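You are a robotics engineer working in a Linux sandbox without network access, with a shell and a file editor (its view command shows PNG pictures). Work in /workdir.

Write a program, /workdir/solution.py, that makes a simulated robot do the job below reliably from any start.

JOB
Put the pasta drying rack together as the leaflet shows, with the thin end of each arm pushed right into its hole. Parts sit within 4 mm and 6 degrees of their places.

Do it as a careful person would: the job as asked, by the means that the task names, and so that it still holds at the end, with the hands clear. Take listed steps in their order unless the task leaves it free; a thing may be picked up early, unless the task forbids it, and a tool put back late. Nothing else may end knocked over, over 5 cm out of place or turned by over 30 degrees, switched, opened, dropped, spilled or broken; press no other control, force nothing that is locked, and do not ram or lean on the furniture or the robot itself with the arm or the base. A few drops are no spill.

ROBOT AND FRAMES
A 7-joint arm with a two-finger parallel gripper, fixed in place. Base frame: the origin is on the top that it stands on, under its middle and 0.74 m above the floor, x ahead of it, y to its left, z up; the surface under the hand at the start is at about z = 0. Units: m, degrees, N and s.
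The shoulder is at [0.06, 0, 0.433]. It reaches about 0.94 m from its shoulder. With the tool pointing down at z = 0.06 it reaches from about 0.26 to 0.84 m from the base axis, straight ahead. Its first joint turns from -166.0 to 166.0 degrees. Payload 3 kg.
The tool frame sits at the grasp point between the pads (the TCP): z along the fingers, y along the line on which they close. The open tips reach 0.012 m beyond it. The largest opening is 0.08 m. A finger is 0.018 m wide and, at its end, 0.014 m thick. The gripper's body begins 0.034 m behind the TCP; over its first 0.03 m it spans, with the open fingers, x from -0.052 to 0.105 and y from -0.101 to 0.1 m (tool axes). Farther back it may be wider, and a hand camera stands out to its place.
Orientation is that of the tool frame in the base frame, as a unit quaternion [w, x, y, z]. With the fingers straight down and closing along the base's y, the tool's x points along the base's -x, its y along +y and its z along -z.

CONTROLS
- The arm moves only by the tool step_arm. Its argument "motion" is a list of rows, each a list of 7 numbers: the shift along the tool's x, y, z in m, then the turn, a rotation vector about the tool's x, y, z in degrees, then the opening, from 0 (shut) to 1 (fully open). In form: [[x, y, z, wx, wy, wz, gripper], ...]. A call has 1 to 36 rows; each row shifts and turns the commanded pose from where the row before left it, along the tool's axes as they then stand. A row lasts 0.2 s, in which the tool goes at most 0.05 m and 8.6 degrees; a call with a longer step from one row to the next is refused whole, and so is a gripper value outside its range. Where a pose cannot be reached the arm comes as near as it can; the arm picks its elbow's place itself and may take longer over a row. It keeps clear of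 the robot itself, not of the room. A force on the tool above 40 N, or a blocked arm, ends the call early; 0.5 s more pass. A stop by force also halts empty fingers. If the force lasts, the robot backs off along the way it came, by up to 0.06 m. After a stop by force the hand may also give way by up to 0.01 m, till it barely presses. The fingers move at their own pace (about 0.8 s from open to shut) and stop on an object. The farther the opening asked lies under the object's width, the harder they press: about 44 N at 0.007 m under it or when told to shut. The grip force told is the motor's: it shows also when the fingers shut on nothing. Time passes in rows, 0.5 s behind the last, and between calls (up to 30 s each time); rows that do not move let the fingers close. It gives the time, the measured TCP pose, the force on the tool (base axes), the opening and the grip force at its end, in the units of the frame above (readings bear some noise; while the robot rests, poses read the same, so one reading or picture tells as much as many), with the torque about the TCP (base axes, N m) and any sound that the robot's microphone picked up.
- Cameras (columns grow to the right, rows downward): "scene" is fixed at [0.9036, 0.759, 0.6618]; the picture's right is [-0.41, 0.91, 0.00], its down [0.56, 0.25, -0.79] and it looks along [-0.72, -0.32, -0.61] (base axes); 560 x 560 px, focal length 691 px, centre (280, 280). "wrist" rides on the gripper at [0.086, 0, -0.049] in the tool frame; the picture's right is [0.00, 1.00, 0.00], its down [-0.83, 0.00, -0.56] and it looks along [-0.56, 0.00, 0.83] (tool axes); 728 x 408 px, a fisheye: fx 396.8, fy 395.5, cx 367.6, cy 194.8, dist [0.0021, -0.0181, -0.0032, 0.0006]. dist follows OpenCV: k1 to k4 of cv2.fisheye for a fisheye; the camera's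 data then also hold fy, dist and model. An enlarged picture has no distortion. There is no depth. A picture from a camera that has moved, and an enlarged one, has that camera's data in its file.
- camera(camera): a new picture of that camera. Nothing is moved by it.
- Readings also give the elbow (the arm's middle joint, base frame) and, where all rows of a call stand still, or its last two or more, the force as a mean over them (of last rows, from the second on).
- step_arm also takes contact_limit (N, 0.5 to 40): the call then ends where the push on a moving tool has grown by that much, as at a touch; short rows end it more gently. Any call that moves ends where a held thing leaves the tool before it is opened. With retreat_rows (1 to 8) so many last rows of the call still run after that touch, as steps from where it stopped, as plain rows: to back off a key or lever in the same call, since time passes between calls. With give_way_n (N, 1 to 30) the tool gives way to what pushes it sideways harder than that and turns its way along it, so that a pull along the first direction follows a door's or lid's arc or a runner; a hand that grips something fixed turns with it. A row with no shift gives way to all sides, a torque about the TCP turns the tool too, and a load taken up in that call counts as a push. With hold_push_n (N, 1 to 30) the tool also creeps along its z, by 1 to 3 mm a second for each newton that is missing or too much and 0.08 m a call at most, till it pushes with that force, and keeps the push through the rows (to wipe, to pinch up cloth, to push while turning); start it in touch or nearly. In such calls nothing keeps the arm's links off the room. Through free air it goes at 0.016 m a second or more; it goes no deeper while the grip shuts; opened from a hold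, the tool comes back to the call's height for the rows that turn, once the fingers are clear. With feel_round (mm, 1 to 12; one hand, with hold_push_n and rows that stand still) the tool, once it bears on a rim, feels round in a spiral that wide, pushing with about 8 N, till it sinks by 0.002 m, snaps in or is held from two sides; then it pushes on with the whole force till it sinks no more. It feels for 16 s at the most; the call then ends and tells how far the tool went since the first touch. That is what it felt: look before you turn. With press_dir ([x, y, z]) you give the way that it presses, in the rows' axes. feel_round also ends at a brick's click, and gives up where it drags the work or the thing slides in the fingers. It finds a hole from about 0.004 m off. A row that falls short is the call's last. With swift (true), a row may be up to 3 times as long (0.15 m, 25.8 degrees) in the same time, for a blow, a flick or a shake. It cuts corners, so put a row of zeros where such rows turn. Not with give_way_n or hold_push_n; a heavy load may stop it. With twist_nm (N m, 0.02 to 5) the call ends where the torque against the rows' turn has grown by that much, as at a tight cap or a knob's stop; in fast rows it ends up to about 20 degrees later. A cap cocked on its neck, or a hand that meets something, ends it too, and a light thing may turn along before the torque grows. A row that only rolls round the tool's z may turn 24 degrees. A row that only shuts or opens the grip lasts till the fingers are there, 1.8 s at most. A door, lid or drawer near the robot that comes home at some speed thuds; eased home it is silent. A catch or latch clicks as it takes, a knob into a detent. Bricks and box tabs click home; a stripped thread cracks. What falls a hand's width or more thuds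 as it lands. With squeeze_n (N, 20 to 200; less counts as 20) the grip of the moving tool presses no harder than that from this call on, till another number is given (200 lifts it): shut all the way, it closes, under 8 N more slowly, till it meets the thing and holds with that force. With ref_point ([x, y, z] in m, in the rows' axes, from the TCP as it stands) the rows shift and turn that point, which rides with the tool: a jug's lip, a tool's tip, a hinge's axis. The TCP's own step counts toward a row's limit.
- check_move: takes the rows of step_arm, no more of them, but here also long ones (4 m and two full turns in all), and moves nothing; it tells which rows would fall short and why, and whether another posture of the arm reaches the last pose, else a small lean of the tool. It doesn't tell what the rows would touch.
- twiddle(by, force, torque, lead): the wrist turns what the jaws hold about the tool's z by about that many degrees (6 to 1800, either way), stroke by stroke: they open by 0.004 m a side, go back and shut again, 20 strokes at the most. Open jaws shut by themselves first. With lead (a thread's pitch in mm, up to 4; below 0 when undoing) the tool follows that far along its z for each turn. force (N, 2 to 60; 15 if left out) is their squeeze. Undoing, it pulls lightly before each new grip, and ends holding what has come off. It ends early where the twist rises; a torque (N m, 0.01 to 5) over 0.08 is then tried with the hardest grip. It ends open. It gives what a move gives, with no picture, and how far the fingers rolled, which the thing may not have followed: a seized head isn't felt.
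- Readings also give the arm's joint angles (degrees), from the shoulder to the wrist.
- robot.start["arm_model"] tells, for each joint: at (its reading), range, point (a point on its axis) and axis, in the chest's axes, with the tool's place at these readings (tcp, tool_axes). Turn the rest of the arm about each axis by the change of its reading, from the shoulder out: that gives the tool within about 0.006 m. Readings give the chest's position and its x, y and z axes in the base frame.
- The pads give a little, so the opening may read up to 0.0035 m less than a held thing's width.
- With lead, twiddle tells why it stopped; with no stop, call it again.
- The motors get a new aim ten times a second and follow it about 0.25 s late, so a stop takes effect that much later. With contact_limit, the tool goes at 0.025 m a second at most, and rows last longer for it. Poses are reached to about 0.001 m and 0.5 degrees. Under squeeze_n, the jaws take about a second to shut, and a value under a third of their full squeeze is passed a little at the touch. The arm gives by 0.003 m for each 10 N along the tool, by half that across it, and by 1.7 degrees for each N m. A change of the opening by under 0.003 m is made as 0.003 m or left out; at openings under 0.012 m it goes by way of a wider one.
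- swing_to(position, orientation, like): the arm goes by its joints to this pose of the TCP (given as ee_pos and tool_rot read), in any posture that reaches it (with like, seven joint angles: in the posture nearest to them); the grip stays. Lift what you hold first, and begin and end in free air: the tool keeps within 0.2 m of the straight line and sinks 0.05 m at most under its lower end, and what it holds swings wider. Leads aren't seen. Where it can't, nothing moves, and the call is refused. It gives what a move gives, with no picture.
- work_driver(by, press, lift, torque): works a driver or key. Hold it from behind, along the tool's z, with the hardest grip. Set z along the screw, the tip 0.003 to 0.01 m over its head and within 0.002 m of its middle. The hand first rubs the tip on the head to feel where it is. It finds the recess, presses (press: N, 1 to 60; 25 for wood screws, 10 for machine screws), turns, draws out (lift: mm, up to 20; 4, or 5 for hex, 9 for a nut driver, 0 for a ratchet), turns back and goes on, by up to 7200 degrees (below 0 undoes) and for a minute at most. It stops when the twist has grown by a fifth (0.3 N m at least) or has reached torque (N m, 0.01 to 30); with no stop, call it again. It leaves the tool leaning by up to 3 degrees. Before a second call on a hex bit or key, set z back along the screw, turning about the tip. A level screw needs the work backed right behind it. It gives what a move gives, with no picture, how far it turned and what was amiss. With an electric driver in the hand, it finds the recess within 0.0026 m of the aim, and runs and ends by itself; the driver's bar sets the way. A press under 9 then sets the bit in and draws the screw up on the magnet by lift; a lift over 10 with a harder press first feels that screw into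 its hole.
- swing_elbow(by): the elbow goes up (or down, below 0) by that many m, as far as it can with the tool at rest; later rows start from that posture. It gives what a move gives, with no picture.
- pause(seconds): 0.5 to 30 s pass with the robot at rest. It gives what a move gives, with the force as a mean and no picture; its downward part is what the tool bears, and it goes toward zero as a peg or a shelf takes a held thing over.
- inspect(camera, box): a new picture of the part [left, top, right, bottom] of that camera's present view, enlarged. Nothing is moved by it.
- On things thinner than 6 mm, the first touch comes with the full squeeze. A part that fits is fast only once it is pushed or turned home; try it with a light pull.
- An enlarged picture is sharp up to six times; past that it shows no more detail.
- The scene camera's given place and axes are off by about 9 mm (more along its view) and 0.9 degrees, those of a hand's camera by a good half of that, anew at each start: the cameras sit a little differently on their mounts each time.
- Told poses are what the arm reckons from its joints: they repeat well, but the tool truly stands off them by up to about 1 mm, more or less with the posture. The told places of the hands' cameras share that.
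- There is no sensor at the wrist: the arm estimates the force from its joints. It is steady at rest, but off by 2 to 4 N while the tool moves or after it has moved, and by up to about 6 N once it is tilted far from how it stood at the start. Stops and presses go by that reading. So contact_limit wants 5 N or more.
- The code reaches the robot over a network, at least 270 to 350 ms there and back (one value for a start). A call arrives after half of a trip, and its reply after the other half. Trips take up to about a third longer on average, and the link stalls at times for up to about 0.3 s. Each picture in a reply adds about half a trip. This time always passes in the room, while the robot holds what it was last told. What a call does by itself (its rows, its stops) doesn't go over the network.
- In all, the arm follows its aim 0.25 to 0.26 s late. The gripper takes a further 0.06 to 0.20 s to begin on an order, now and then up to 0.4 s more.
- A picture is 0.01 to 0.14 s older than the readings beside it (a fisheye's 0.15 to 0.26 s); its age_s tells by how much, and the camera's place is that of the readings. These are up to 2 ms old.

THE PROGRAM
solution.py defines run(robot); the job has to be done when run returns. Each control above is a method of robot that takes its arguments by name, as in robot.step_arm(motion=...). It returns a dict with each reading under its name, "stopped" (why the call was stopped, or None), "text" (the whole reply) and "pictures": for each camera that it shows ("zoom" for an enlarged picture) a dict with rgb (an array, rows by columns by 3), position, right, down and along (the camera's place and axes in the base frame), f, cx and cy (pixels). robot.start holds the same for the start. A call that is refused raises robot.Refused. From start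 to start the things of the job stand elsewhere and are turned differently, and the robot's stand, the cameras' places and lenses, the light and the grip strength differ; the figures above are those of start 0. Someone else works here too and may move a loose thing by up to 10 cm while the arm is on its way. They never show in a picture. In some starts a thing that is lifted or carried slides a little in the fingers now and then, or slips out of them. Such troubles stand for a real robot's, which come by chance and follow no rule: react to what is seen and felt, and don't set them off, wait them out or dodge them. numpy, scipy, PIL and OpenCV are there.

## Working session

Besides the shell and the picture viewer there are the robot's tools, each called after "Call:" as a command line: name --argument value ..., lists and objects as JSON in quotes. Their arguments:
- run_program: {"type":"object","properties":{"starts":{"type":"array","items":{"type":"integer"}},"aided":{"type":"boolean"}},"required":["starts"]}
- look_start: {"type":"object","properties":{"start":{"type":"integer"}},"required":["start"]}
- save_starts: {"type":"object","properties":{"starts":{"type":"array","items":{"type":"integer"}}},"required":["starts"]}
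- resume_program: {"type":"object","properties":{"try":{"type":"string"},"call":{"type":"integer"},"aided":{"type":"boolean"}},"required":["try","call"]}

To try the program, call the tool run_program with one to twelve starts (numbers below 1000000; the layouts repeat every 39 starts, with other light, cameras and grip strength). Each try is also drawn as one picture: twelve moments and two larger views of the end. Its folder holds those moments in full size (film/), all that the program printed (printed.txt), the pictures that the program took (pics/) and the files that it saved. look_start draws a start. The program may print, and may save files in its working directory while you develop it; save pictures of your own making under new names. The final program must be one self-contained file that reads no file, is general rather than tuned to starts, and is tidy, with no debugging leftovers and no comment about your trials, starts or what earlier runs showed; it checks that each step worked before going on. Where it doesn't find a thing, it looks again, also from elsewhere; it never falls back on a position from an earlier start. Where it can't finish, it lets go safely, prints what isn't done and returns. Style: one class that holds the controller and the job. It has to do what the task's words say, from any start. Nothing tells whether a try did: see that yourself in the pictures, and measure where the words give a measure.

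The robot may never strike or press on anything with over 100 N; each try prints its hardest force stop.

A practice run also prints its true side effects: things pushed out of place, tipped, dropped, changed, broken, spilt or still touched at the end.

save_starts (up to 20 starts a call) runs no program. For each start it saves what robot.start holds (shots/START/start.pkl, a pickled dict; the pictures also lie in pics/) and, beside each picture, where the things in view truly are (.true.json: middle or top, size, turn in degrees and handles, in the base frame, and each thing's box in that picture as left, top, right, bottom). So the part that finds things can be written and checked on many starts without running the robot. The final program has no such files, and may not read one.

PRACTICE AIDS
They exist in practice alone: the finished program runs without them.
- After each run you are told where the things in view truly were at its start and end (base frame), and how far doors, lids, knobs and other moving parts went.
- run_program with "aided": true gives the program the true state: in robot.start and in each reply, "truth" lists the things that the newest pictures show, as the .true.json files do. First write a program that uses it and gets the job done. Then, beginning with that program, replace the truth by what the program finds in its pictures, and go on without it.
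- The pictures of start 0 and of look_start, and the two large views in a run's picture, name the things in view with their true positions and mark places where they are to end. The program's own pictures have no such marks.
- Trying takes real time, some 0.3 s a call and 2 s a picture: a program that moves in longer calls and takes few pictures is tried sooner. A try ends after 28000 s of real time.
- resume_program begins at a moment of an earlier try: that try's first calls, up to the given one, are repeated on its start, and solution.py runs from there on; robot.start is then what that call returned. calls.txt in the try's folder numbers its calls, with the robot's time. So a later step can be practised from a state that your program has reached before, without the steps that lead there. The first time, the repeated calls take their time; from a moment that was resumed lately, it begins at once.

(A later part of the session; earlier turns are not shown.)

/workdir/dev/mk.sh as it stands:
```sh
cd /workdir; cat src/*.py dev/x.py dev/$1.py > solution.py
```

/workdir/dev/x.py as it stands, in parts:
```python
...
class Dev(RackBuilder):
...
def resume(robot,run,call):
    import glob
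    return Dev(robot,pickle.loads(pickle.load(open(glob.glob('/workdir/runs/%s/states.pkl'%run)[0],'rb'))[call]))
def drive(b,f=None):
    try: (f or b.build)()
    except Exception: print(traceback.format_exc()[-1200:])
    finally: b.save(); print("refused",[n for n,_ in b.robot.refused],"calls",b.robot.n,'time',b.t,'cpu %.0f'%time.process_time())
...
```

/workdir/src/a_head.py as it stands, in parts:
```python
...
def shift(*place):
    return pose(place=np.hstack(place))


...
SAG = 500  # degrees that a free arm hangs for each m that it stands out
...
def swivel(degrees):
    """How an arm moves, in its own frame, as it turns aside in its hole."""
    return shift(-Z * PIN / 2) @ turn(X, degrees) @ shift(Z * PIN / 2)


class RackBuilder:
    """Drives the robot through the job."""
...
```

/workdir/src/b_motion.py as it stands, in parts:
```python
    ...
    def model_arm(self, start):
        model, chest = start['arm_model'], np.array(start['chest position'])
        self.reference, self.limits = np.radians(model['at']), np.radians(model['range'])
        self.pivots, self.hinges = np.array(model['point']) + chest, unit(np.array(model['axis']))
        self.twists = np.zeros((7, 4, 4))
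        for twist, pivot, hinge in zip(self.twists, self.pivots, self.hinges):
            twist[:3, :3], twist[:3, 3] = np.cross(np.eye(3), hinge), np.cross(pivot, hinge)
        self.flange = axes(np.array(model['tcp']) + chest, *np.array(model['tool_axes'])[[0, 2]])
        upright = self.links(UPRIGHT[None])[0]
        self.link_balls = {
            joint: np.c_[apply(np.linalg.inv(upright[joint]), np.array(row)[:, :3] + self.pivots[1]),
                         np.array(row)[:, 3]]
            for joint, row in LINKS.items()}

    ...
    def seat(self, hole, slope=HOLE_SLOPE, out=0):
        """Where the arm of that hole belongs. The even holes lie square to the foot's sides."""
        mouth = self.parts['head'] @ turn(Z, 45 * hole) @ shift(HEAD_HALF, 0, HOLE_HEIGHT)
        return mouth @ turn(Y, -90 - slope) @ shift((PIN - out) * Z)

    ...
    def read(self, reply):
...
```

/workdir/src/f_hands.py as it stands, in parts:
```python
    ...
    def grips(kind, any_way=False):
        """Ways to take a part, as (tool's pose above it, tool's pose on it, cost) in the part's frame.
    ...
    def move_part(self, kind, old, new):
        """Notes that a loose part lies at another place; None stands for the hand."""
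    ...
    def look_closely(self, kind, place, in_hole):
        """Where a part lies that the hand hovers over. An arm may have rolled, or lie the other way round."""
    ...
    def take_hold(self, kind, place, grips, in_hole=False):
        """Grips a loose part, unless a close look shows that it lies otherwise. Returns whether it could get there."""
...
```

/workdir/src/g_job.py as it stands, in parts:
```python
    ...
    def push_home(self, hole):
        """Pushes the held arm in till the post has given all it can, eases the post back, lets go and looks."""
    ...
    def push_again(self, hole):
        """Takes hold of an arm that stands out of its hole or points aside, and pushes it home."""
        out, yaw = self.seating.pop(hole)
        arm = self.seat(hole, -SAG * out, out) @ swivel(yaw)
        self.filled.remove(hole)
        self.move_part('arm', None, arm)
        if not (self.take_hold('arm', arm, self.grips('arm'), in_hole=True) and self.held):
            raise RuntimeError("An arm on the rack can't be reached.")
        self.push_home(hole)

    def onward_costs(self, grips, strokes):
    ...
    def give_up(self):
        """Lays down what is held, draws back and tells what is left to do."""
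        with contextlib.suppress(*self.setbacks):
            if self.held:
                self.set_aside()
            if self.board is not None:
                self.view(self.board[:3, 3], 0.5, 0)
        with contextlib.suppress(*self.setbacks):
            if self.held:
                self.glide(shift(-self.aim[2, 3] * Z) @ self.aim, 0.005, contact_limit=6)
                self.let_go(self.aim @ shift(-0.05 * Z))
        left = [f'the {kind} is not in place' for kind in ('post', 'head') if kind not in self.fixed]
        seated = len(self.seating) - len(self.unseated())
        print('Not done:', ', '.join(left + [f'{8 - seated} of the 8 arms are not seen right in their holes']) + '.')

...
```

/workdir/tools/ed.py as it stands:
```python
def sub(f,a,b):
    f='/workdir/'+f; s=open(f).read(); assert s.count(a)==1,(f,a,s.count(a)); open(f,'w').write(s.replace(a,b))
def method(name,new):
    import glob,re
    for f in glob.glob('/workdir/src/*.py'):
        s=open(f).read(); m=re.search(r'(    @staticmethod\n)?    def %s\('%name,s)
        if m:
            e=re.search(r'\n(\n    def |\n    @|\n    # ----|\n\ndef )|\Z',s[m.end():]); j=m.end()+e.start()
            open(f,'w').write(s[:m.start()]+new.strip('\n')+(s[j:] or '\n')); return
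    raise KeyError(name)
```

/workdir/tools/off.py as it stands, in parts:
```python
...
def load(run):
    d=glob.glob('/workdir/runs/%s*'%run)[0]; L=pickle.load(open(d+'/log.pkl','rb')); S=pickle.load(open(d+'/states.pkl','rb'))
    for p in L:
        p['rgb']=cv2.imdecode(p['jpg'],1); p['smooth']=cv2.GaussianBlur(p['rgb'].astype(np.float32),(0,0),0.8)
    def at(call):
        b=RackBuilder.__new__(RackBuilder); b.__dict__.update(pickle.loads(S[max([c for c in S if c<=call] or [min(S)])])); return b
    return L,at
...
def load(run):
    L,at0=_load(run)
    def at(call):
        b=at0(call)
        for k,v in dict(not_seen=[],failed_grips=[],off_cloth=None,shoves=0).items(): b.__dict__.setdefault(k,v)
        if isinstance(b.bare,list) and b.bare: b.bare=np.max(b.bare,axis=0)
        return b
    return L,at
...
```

View /workdir/out/a.png

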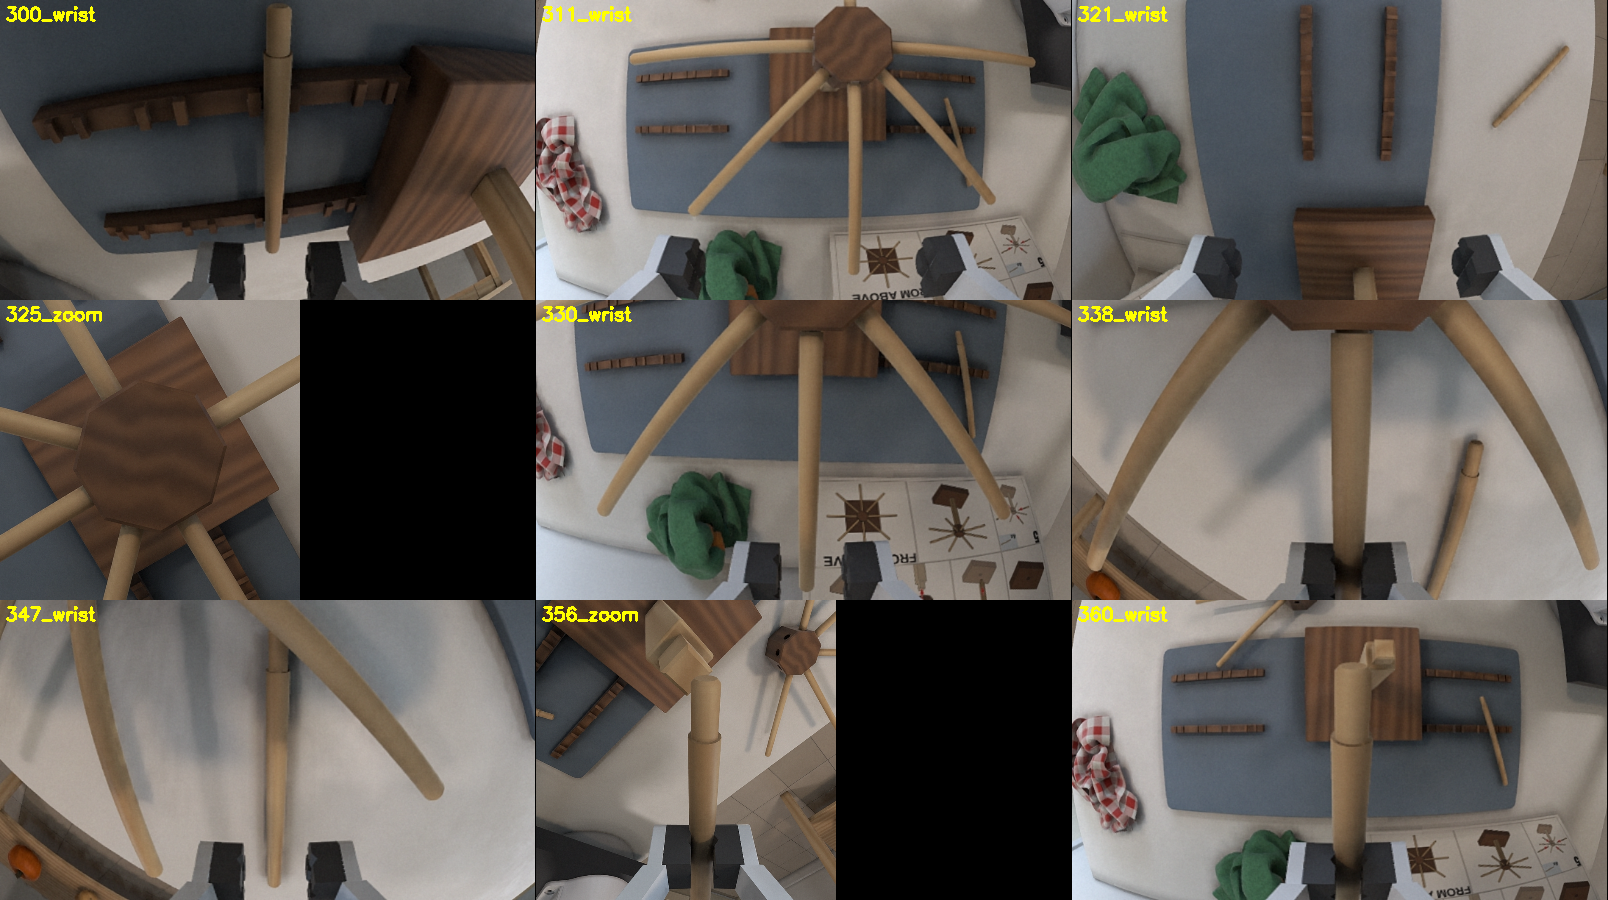

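```bash
cd /workdir && python - <<'EOF'
exec(open('tools/ed.py').read())
sub('src/g_job.py','''        arm = self.seat(hole, -SAG * out, out) @ swivel(yaw)
        self.filled.remove(hole)
        self.move_part('arm', None, arm)
        if not (self.take_hold('arm', arm, self.grips('arm'), in_hole=True) and self.held):
            raise RuntimeError("An arm on the rack can't be reached.")
        self.push_home(hole)
''','''        arm, loose_arms = self.seat(hole, -SAG * out, out) @ swivel(yaw), self.loose_arms
        self.filled.remove(hole)
        self.move_part('arm', None, arm)
        try:
            self.take_hold('arm', arm, self.grips('arm'), in_hole=True)
        finally:
            self.loose_arms = loose_arms  # lifting this arm as a loose one would pull the head off
            if not self.held:
                self.filled.add(hole)
        if not self.held:
            raise RuntimeError("An arm on the rack couldn't be gripped.")
        self.push_home(hole)
''')
sub('src/g_job.py','''        print('Not done:', ', '.join(left + [f'{8 - seated} of the 8 arms are not seen right in their holes']) + '.')''',
'''        print('Not done:', ', '.join(left + [f'arms seen right in their holes: {seated} of 8']) + '.')''')
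EOF
python - <<'EOF'
import cv2,numpy as np,json
d='/workdir/runs/060_start229/pics/'
fs=['205_zoom','208_wrist','227_zoom','231_wrist']
ims=[]
for f in fs:
    i=cv2.imread(d+f+'.png'); i=cv2.resize(i,None,fx=400/i.shape[0],fy=400/i.shape[0]); i=np.pad(i,((0,0),(0,715-i.shape[1]),(0,0))); cv2.putText(i,f,(5,20),0,0.6,(0,255,255),2); ims.append(i)
    j=json.load(open(d+f+'.json')); print(f,np.round(j['position'],3),np.round(j['along'],2),np.round(j['right'],2))
cv2.imwrite('/workdir/out/a.png',np.vstack([np.hstack(ims[k:k+2]) for k in (0,2)]))
EOF
grep -h "fit look_closely arm" -B3 runs/04[67]*/trace.txt | grep -A3 push_again | grep look_closely | cut -c1-120 | head -30; grep -l "push_again" runs/04[67]*/trace.txt; cat dev/full.py
```

```text
205_zoom [0.516 0.237 0.463] [ 0.07  0.   -1.  ] [-0.02  1.   -0.  ]
208_wrist [0.519 0.247 0.394] [-0.02  0.29 -0.96] [-1.   -0.04  0.01]
227_zoom [0.517 0.236 0.463] [-0.05  0.06 -1.  ] [-0.78 -0.63  0.  ]
231_wrist [0.517 0.248 0.395] [-0.02  0.28 -0.96] [-1.   -0.04  0.  ]
[300 694s p67]    fit look_closely arm 0.76 [-0.  -0.2 -0.   0.   0.  -0. ]
[269 636s p57]    fit look_closely arm 0.88 [-0.  -0.2 -0.   0.   0.  -0. ]
[281 651s p61]    fit look_closely arm 0.83 [-0.   0.1  0.  -0.2  0.   0. ]
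[274 633s p56]    fit look_closely arm 0.90 [-0.   0.1 -0.   0.   0.   0. ]
[290 667s p60]    fit look_closely arm 0.81 [-0.   0.3 -0.   0.2  0.   0. ]
[168 391s p37]    fit look_closely arm 0.89 [ 0.  -0.   0.   0.2  0.   0. ]
[260 623s p56]    fit look_closely arm 0.84 [-0.   0.4  0.   0.4  0.   0. ]
[199 518s p39]    fit look_closely arm 0.85 [-0.   0.4  0.   0.1  0.  -0. ]
[214 548s p43]    fit look_closely arm 0.93 [-0.   0.4  0.  -0.1  0.   0. ]
[268 674s p56]    fit look_closely arm 0.86 [-0.   0.7  0.   0.3  0.  -0. ]
[178 424s p36]    fit look_closely arm 0.82 [-0.   0.3 -0.   0.1  0.  -0. ]
[194 459s p40]    fit look_closely arm 0.82 [-0.   0.8 -0.   0.2  0.  -0. ]
[214 549s p40]    fit look_closely arm 0.79 [-0.   0.2  0.  -0.4  0.   0. ]
[207 538s p39]    fit look_closely arm 0.90 [-0.  -0.9 -0.   0.2  0.   0. ]
runs/046_start112/trace.txt
runs/046_start113/trace.txt
runs/046_start116/trace.txt
runs/046_start120/trace.txt
runs/047_start121/trace.txt
runs/047_start124/trace.txt
runs/047_start125/trace.txt
runs/047_start126/trace.txt
runs/047_start129/trace.txt
runs/047_start130/trace.txt
runs/047_start132/trace.txt
def run(robot): drive(Dev(robot))
```

View /workdir/out/a.png

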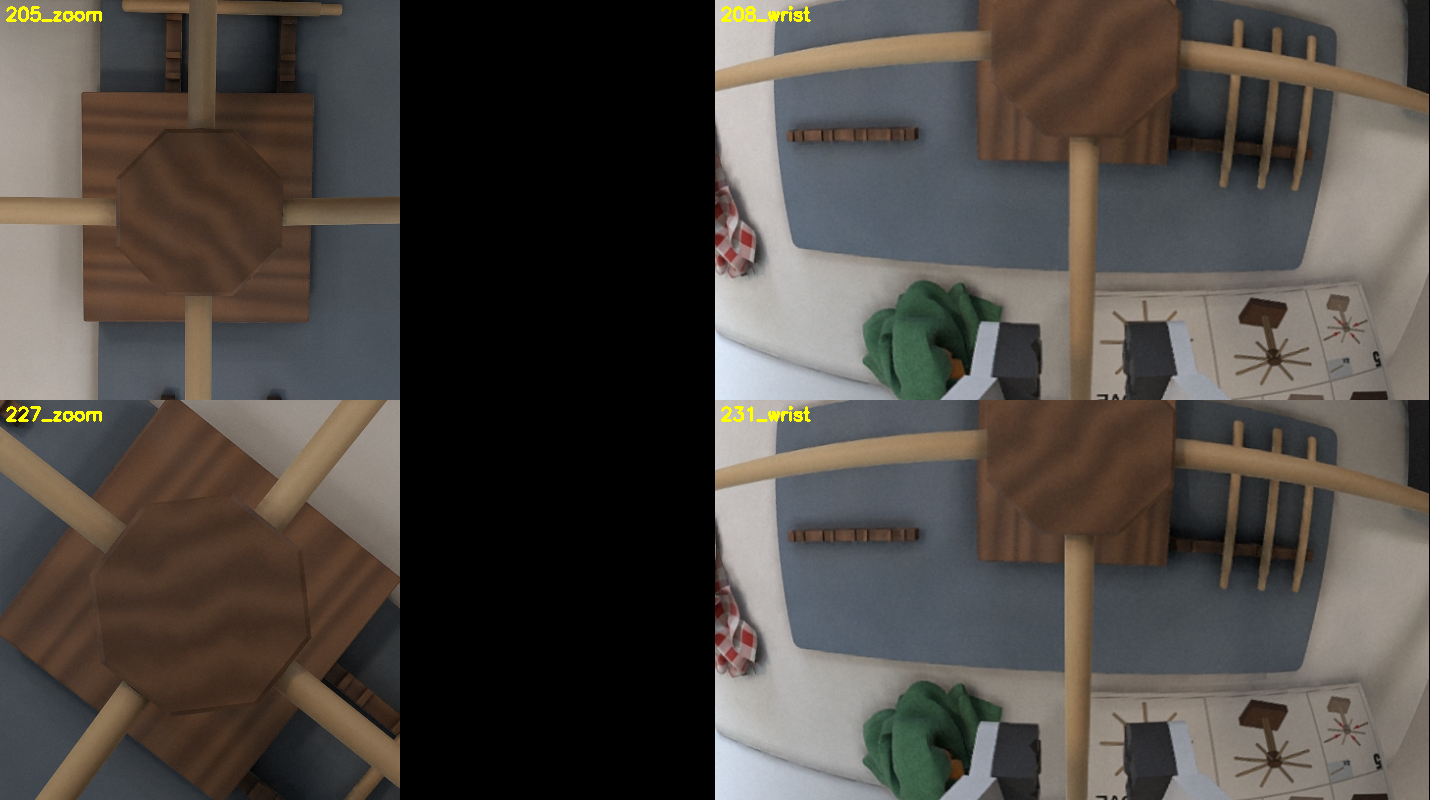

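```bash
cd /workdir && for r in 121 124 125 126 129 130 132; do echo $r $(grep -m2 "push_again" runs/047_start$r/trace.txt | tr '\n' ' ') $(grep -c mount_arm runs/047_start$r/trace.txt); done; python - <<'EOF'
import pickle
for r in (124,125,126,129,130,132):
    S=pickle.load(open(f'/workdir/runs/047_start{r}/states.pkl','rb')); print(r,sorted(S))
EOF
```

```text
121 [165 383s p36] push_again 2 8
124 [257 615s p55] push_again 0 8
125 [195 509s p38] push_again 6 [211 542s p42] push_again 0 8
126 [264 664s p55] push_again 5 8
129 [174 413s p35] push_again 4 [190 448s p39] push_again 6 8
130 [210 538s p39] push_again 6 11
132 [204 532s p38] push_again 6 8
124 [0, 21, 42, 50, 69, 78, 93, 101, 114, 122, 136, 145, 158, 161, 169, 183, 193, 207, 217, 231, 240, 254, 269, 273]
125 [0, 21, 40, 48, 67, 75, 84, 92, 105, 113, 122, 130, 143, 153, 167, 176, 192, 208, 223, 226, 235, 249, 257, 270, 281, 295, 303, 318, 322]
126 [0, 19, 39, 47, 59, 68, 78, 87, 100, 108, 121, 129, 142, 151, 166, 169, 179, 194, 203, 217, 226, 240, 248, 261, 277, 281]
129 [0, 20, 39, 47, 66, 75, 84, 91, 104, 113, 128, 137, 150, 158, 171, 187, 203, 206, 214, 229, 238, 253, 264, 282, 290, 303, 307]
130 [0, 21, 40, 48, 67, 76, 84, 93, 102, 110, 123, 131, 144, 152, 162, 169, 183, 192, 207, 223, 226, 234, 237, 262, 278, 282, 291, 296, 308, 312, 316, 325, 342, 346, 349, 353, 357, 361, 365, 368, 372, 376, 380, 384, 388, 392, 396, 400, 403, 408, 412, 416, 420, 427, 432, 439, 461, 469, 484, 488]
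132 [0, 19, 38, 46, 57, 65, 75, 84, 95, 104, 114, 124, 138, 146, 159, 167, 180, 188, 201, 216, 219, 227, 240, 249, 263, 271, 284, 293, 306, 326]
```

```bash
cd /workdir && cat > dev/ghost.py <<'EOF'

def run(robot):
    b=resume(robot,'047_start129',171)
    count=[0]
    def look(kind,place,in_hole):
        seen=RackBuilder.look_closely(b,kind,place,in_hole)
        if in_hole:
            count[0]+=1
            if count[0]==1: return shift(0,0,0.008)@seen
            if count[0]==2: raise RuntimeError('forced')
        return seen
    b.look_closely=look
    adv=b.advance
    def advance():
        try: adv()
        finally: print('(%d+%d top %.2f)'%(len(b.filled),len(b.loose_arms),max([a[2,3] for a in b.loose_arms],default=0)),end=' ')
    b.advance=advance
    drive(b)
EOF
sh dev/mk.sh ghost
```

```text
(no output)
```

Call:
resume_program --try "047_start129" --call 171 --aided true

```text
start 129: the program crashed; ended at 408 s after 0 calls; force stops 0; side effects: none; picture: runs/061_start129/film.png
truly, at the start (base frame, m): rack foot middle [0.26, 0.536, 0.029], turned 49.0 degrees; rack post middle [0.032, 0.509, 0.025], turned 135.0 degrees; rack head middle [0.209, 0.709, 0.036], turned -122.0 degrees; rack arm middle [0.161, 0.43, 0.029], turned -41.0 degrees; rack arm middle [0.132, 0.396, 0.029], turned -41.0 degrees; rack arm middle [0.102, 0.362, 0.029], turned -41.0 degrees; rack arm middle [0.073, 0.328, 0.029], turned -41.0 degrees; rack arm middle [0.352, 0.649, 0.029], turned -41.0 degrees; rack arm middle [0.381, 0.683, 0.029], turned -41.0 degrees; rack arm middle [0.411, 0.717, 0.029], turned -41.0 degrees; rack arm middle [0.441, 0.751, 0.029], turned -41.0 degrees; drying rack board middle [0.222, 0.569, 0.014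], turned 49.0 degrees
truly, at the end (base frame, m): rack foot middle [0.26, 0.536, 0.029], turned 49.0 degrees; rack post middle [0.26, 0.536, 0.136], turned 139.0 degrees; rack head middle [0.261, 0.536, 0.25], turned -131.0 degrees; rack arm middle [0.195, 0.463, 0.262], turned -132.0 degrees; rack arm middle [0.132, 0.396, 0.029], turned -41.0 degrees; rack arm middle [0.102, 0.362, 0.029], turned -41.0 degrees; rack arm middle [0.073, 0.328, 0.029], turned -41.0 degrees; rack arm middle [0.187, 0.601, 0.262], turned 139.0 degrees; rack arm middle [0.325, 0.61, 0.262], turned 49.0 degrees; rack arm middle [0.333, 0.47, 0.262], turned -42.0 degrees; rack arm middle [0.598, 0.479, 0.005], turned -131.0 degrees; drying rack board middle [0.222, 0.569, 0.014], turned 49.0 degrees; green t-shirt middle [0.111, 0.865, 0.032], its own corners (two of the hem, then the upper outer ends) [[0.171, 0.813, 0.001], [0.114, 0.857, 0.001], [0.146, 0.97, 0.001], [0.096, 0.772, 0.001]], the middle of its top edge [0.068, 0.94, 0.005], 21% lying open
(4+4 top 0.03) Traceback (most recent call last):
  File "solution.py", line 1829, in drive
    try: (f or b.build)()
         ~~~~~~~~~~~~~~^^
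  File "solution.py", line 1736, in build
    self.advance()
    ~~~~~~~~~~~~^^
  File "solution.py", line 1869, in advance
    try: adv()
         ~~~^^
  File "solution.py", line 1808, in advance
    s.snapshot()
    ~~~~~~~~~~^^
  File "solution.py", line 1806, in snapshot
    s.ncall=s.robot.n; s.states[s.ncall]=pickle.dumps({k:v for k,v in s.__dict__.items() if k not in('robot','log','states','lines','setbacks')})
                                         ~~~~~~~~~~~~^^^^^^^^^^^^^^^^^^^^^^^^^^^^^^^^^^^^^^^^^^^^^^^^^^^^^^^^^^^^^^^^^^^^^^^^^^^^^^^^^^^^^^^^^^^^
AttributeError: Can't get local object 'run.<locals>.look'

Traceback (most recent call last):
  File "solution.py", line 1872, in run
    drive(b)
    ~~~~~^^^
  File "solution.py", line 1831, in drive
    finally: b.save(); print("refused",[n for n,_ in b.robot.refused],"calls",b.robot.n,'time',b.t,'cpu %.0f'%time.process_time())
             ~~~~~~^^
  File "solution.py", line 1812, in save
    s.snapshot(); pickle.dump(s.robot.truth,open('truth.pkl','wb')); pickle.dump(s.log,open('log.pkl','wb')); pickle.dump(s.states,open('states.pkl','wb')); open('trace.txt','w').write('\n'.join(s.lines+['REFUSED %s %s'%r for r in s.robot.refused])+'\n')
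    ~~~~~~~~~~^^
  File "solution.py", line 1806, in snapshot
    s.ncall=s.robot.n; s.states[s.ncall]=pickle.dumps({k:v for k,v in s.__dict__.items() if k not in('robot','log','states','lines','setbacks')})
                                         ~~~~~~~~~~~~^^^^^^^^^^^^^^^^^^^^^^^^^^^^^^^^^^^^^^^^^^^^^^^^^^^^^^^^^^^^^^^^^^^^^^^^^^^^^^^^^^^^^^^^^^^^
AttributeError: Can't get local object 'run.<locals>.look'
```

```bash
cd /workdir && cat > dev/ghost.py <<'EOF'

def run(robot):
    b=resume(robot,'047_start129',171)
    count=[0]
    def look(b,kind,place,in_hole):
        seen=RackBuilder.look_closely(b,kind,place,in_hole)
        if in_hole:
            count[0]+=1
            if count[0]==1: return shift(0,0,0.008)@seen
            if count[0]==2: raise RuntimeError('forced')
        return seen
    Dev.look_closely=look
    adv=Dev.advance
    def advance(b):
        try: adv(b)
        finally: print('(%d+%d top %.2f)'%(len(b.filled),len(b.loose_arms),max([a[2,3] for a in b.loose_arms],default=0)),end=' ')
    Dev.advance=advance
    drive(b)
EOF
sh dev/mk.sh ghost
```

```text
(no output)
```

Call:
resume_program --try "047_start129" --call 171 --aided true

```text
start 129: the program ran to its end; ended at 818 s after 184 calls; force stops 0; side effects: none; picture: runs/062_start129/film.png
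truly, at the start (base frame, m): rack foot middle [0.26, 0.536, 0.029], turned 49.0 degrees; rack post middle [0.032, 0.509, 0.025], turned 135.0 degrees; rack head middle [0.209, 0.709, 0.036], turned -122.0 degrees; rack arm middle [0.161, 0.43, 0.029], turned -41.0 degrees; rack arm middle [0.132, 0.396, 0.029], turned -41.0 degrees; rack arm middle [0.102, 0.362, 0.029], turned -41.0 degrees; rack arm middle [0.073, 0.328, 0.029], turned -41.0 degrees; rack arm middle [0.352, 0.649, 0.029], turned -41.0 degrees; rack arm middle [0.381, 0.683, 0.029], turned -41.0 degrees; rack arm middle [0.411, 0.717, 0.029], turned -41.0 degrees; rack arm middle [0.441, 0.751, 0.029], turned -41.0 degrees; drying rack board middle [0.222, 0.569, 0.014], turned 49.0 degrees
truly, at the end (base frame, m): rack foot middle [0.26, 0.536, 0.029], turned 49.0 degrees; rack post middle [0.26, 0.536, 0.136], turned 139.0 degrees; rack head middle [0.26, 0.536, 0.25], turned -131.0 degrees; rack arm middle [0.196, 0.462, 0.262], turned -131.0 degrees; rack arm middle [0.253, 0.634, 0.262], turned 94.0 degrees; rack arm middle [0.357, 0.545, 0.262], turned 5.0 degrees; rack arm middle [0.269, 0.439, 0.262], turned -84.0 degrees; rack arm middle [0.186, 0.601, 0.262], turned 138.0 degrees; rack arm middle [0.324, 0.61, 0.262], turned 48.0 degrees; rack arm middle [0.333, 0.472, 0.262], turned -41.0 degrees; rack arm middle [0.162, 0.53, 0.262], turned -176.0 degrees
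[178] (4+4 top 0.03) An arm on the rack couldn't be gripped.
[202] (4+4 top 0.03) forced
(4+4 top 0.03) (4+4 top 0.03) (4+4 top 0.03) (4+3 top 0.03) (5+3 top 0.03) (5+2 top 0.03) (6+2 top 0.03) (6+1 top 0.00) (7+1 top 0.00) (7+0 top 0.00) (8+0 top 0.00) (8+0 top 0.00) The rack is put together.
refused [] calls 355 time 817.7 cpu 90
```

```bash
cd /workdir && cat src/*.py > solution.py && cp -r src bak/src_063 && wc -l solution.py && awk 'length>120' solution.py | wc -l && python -m py_compile solution.py && grep -n -i -E "start [0-9]|trial|debug|earlier run|open\(|pickle|truth|imwrite|\.save\(" solution.py
```

```text
1752 solution.py
0
```

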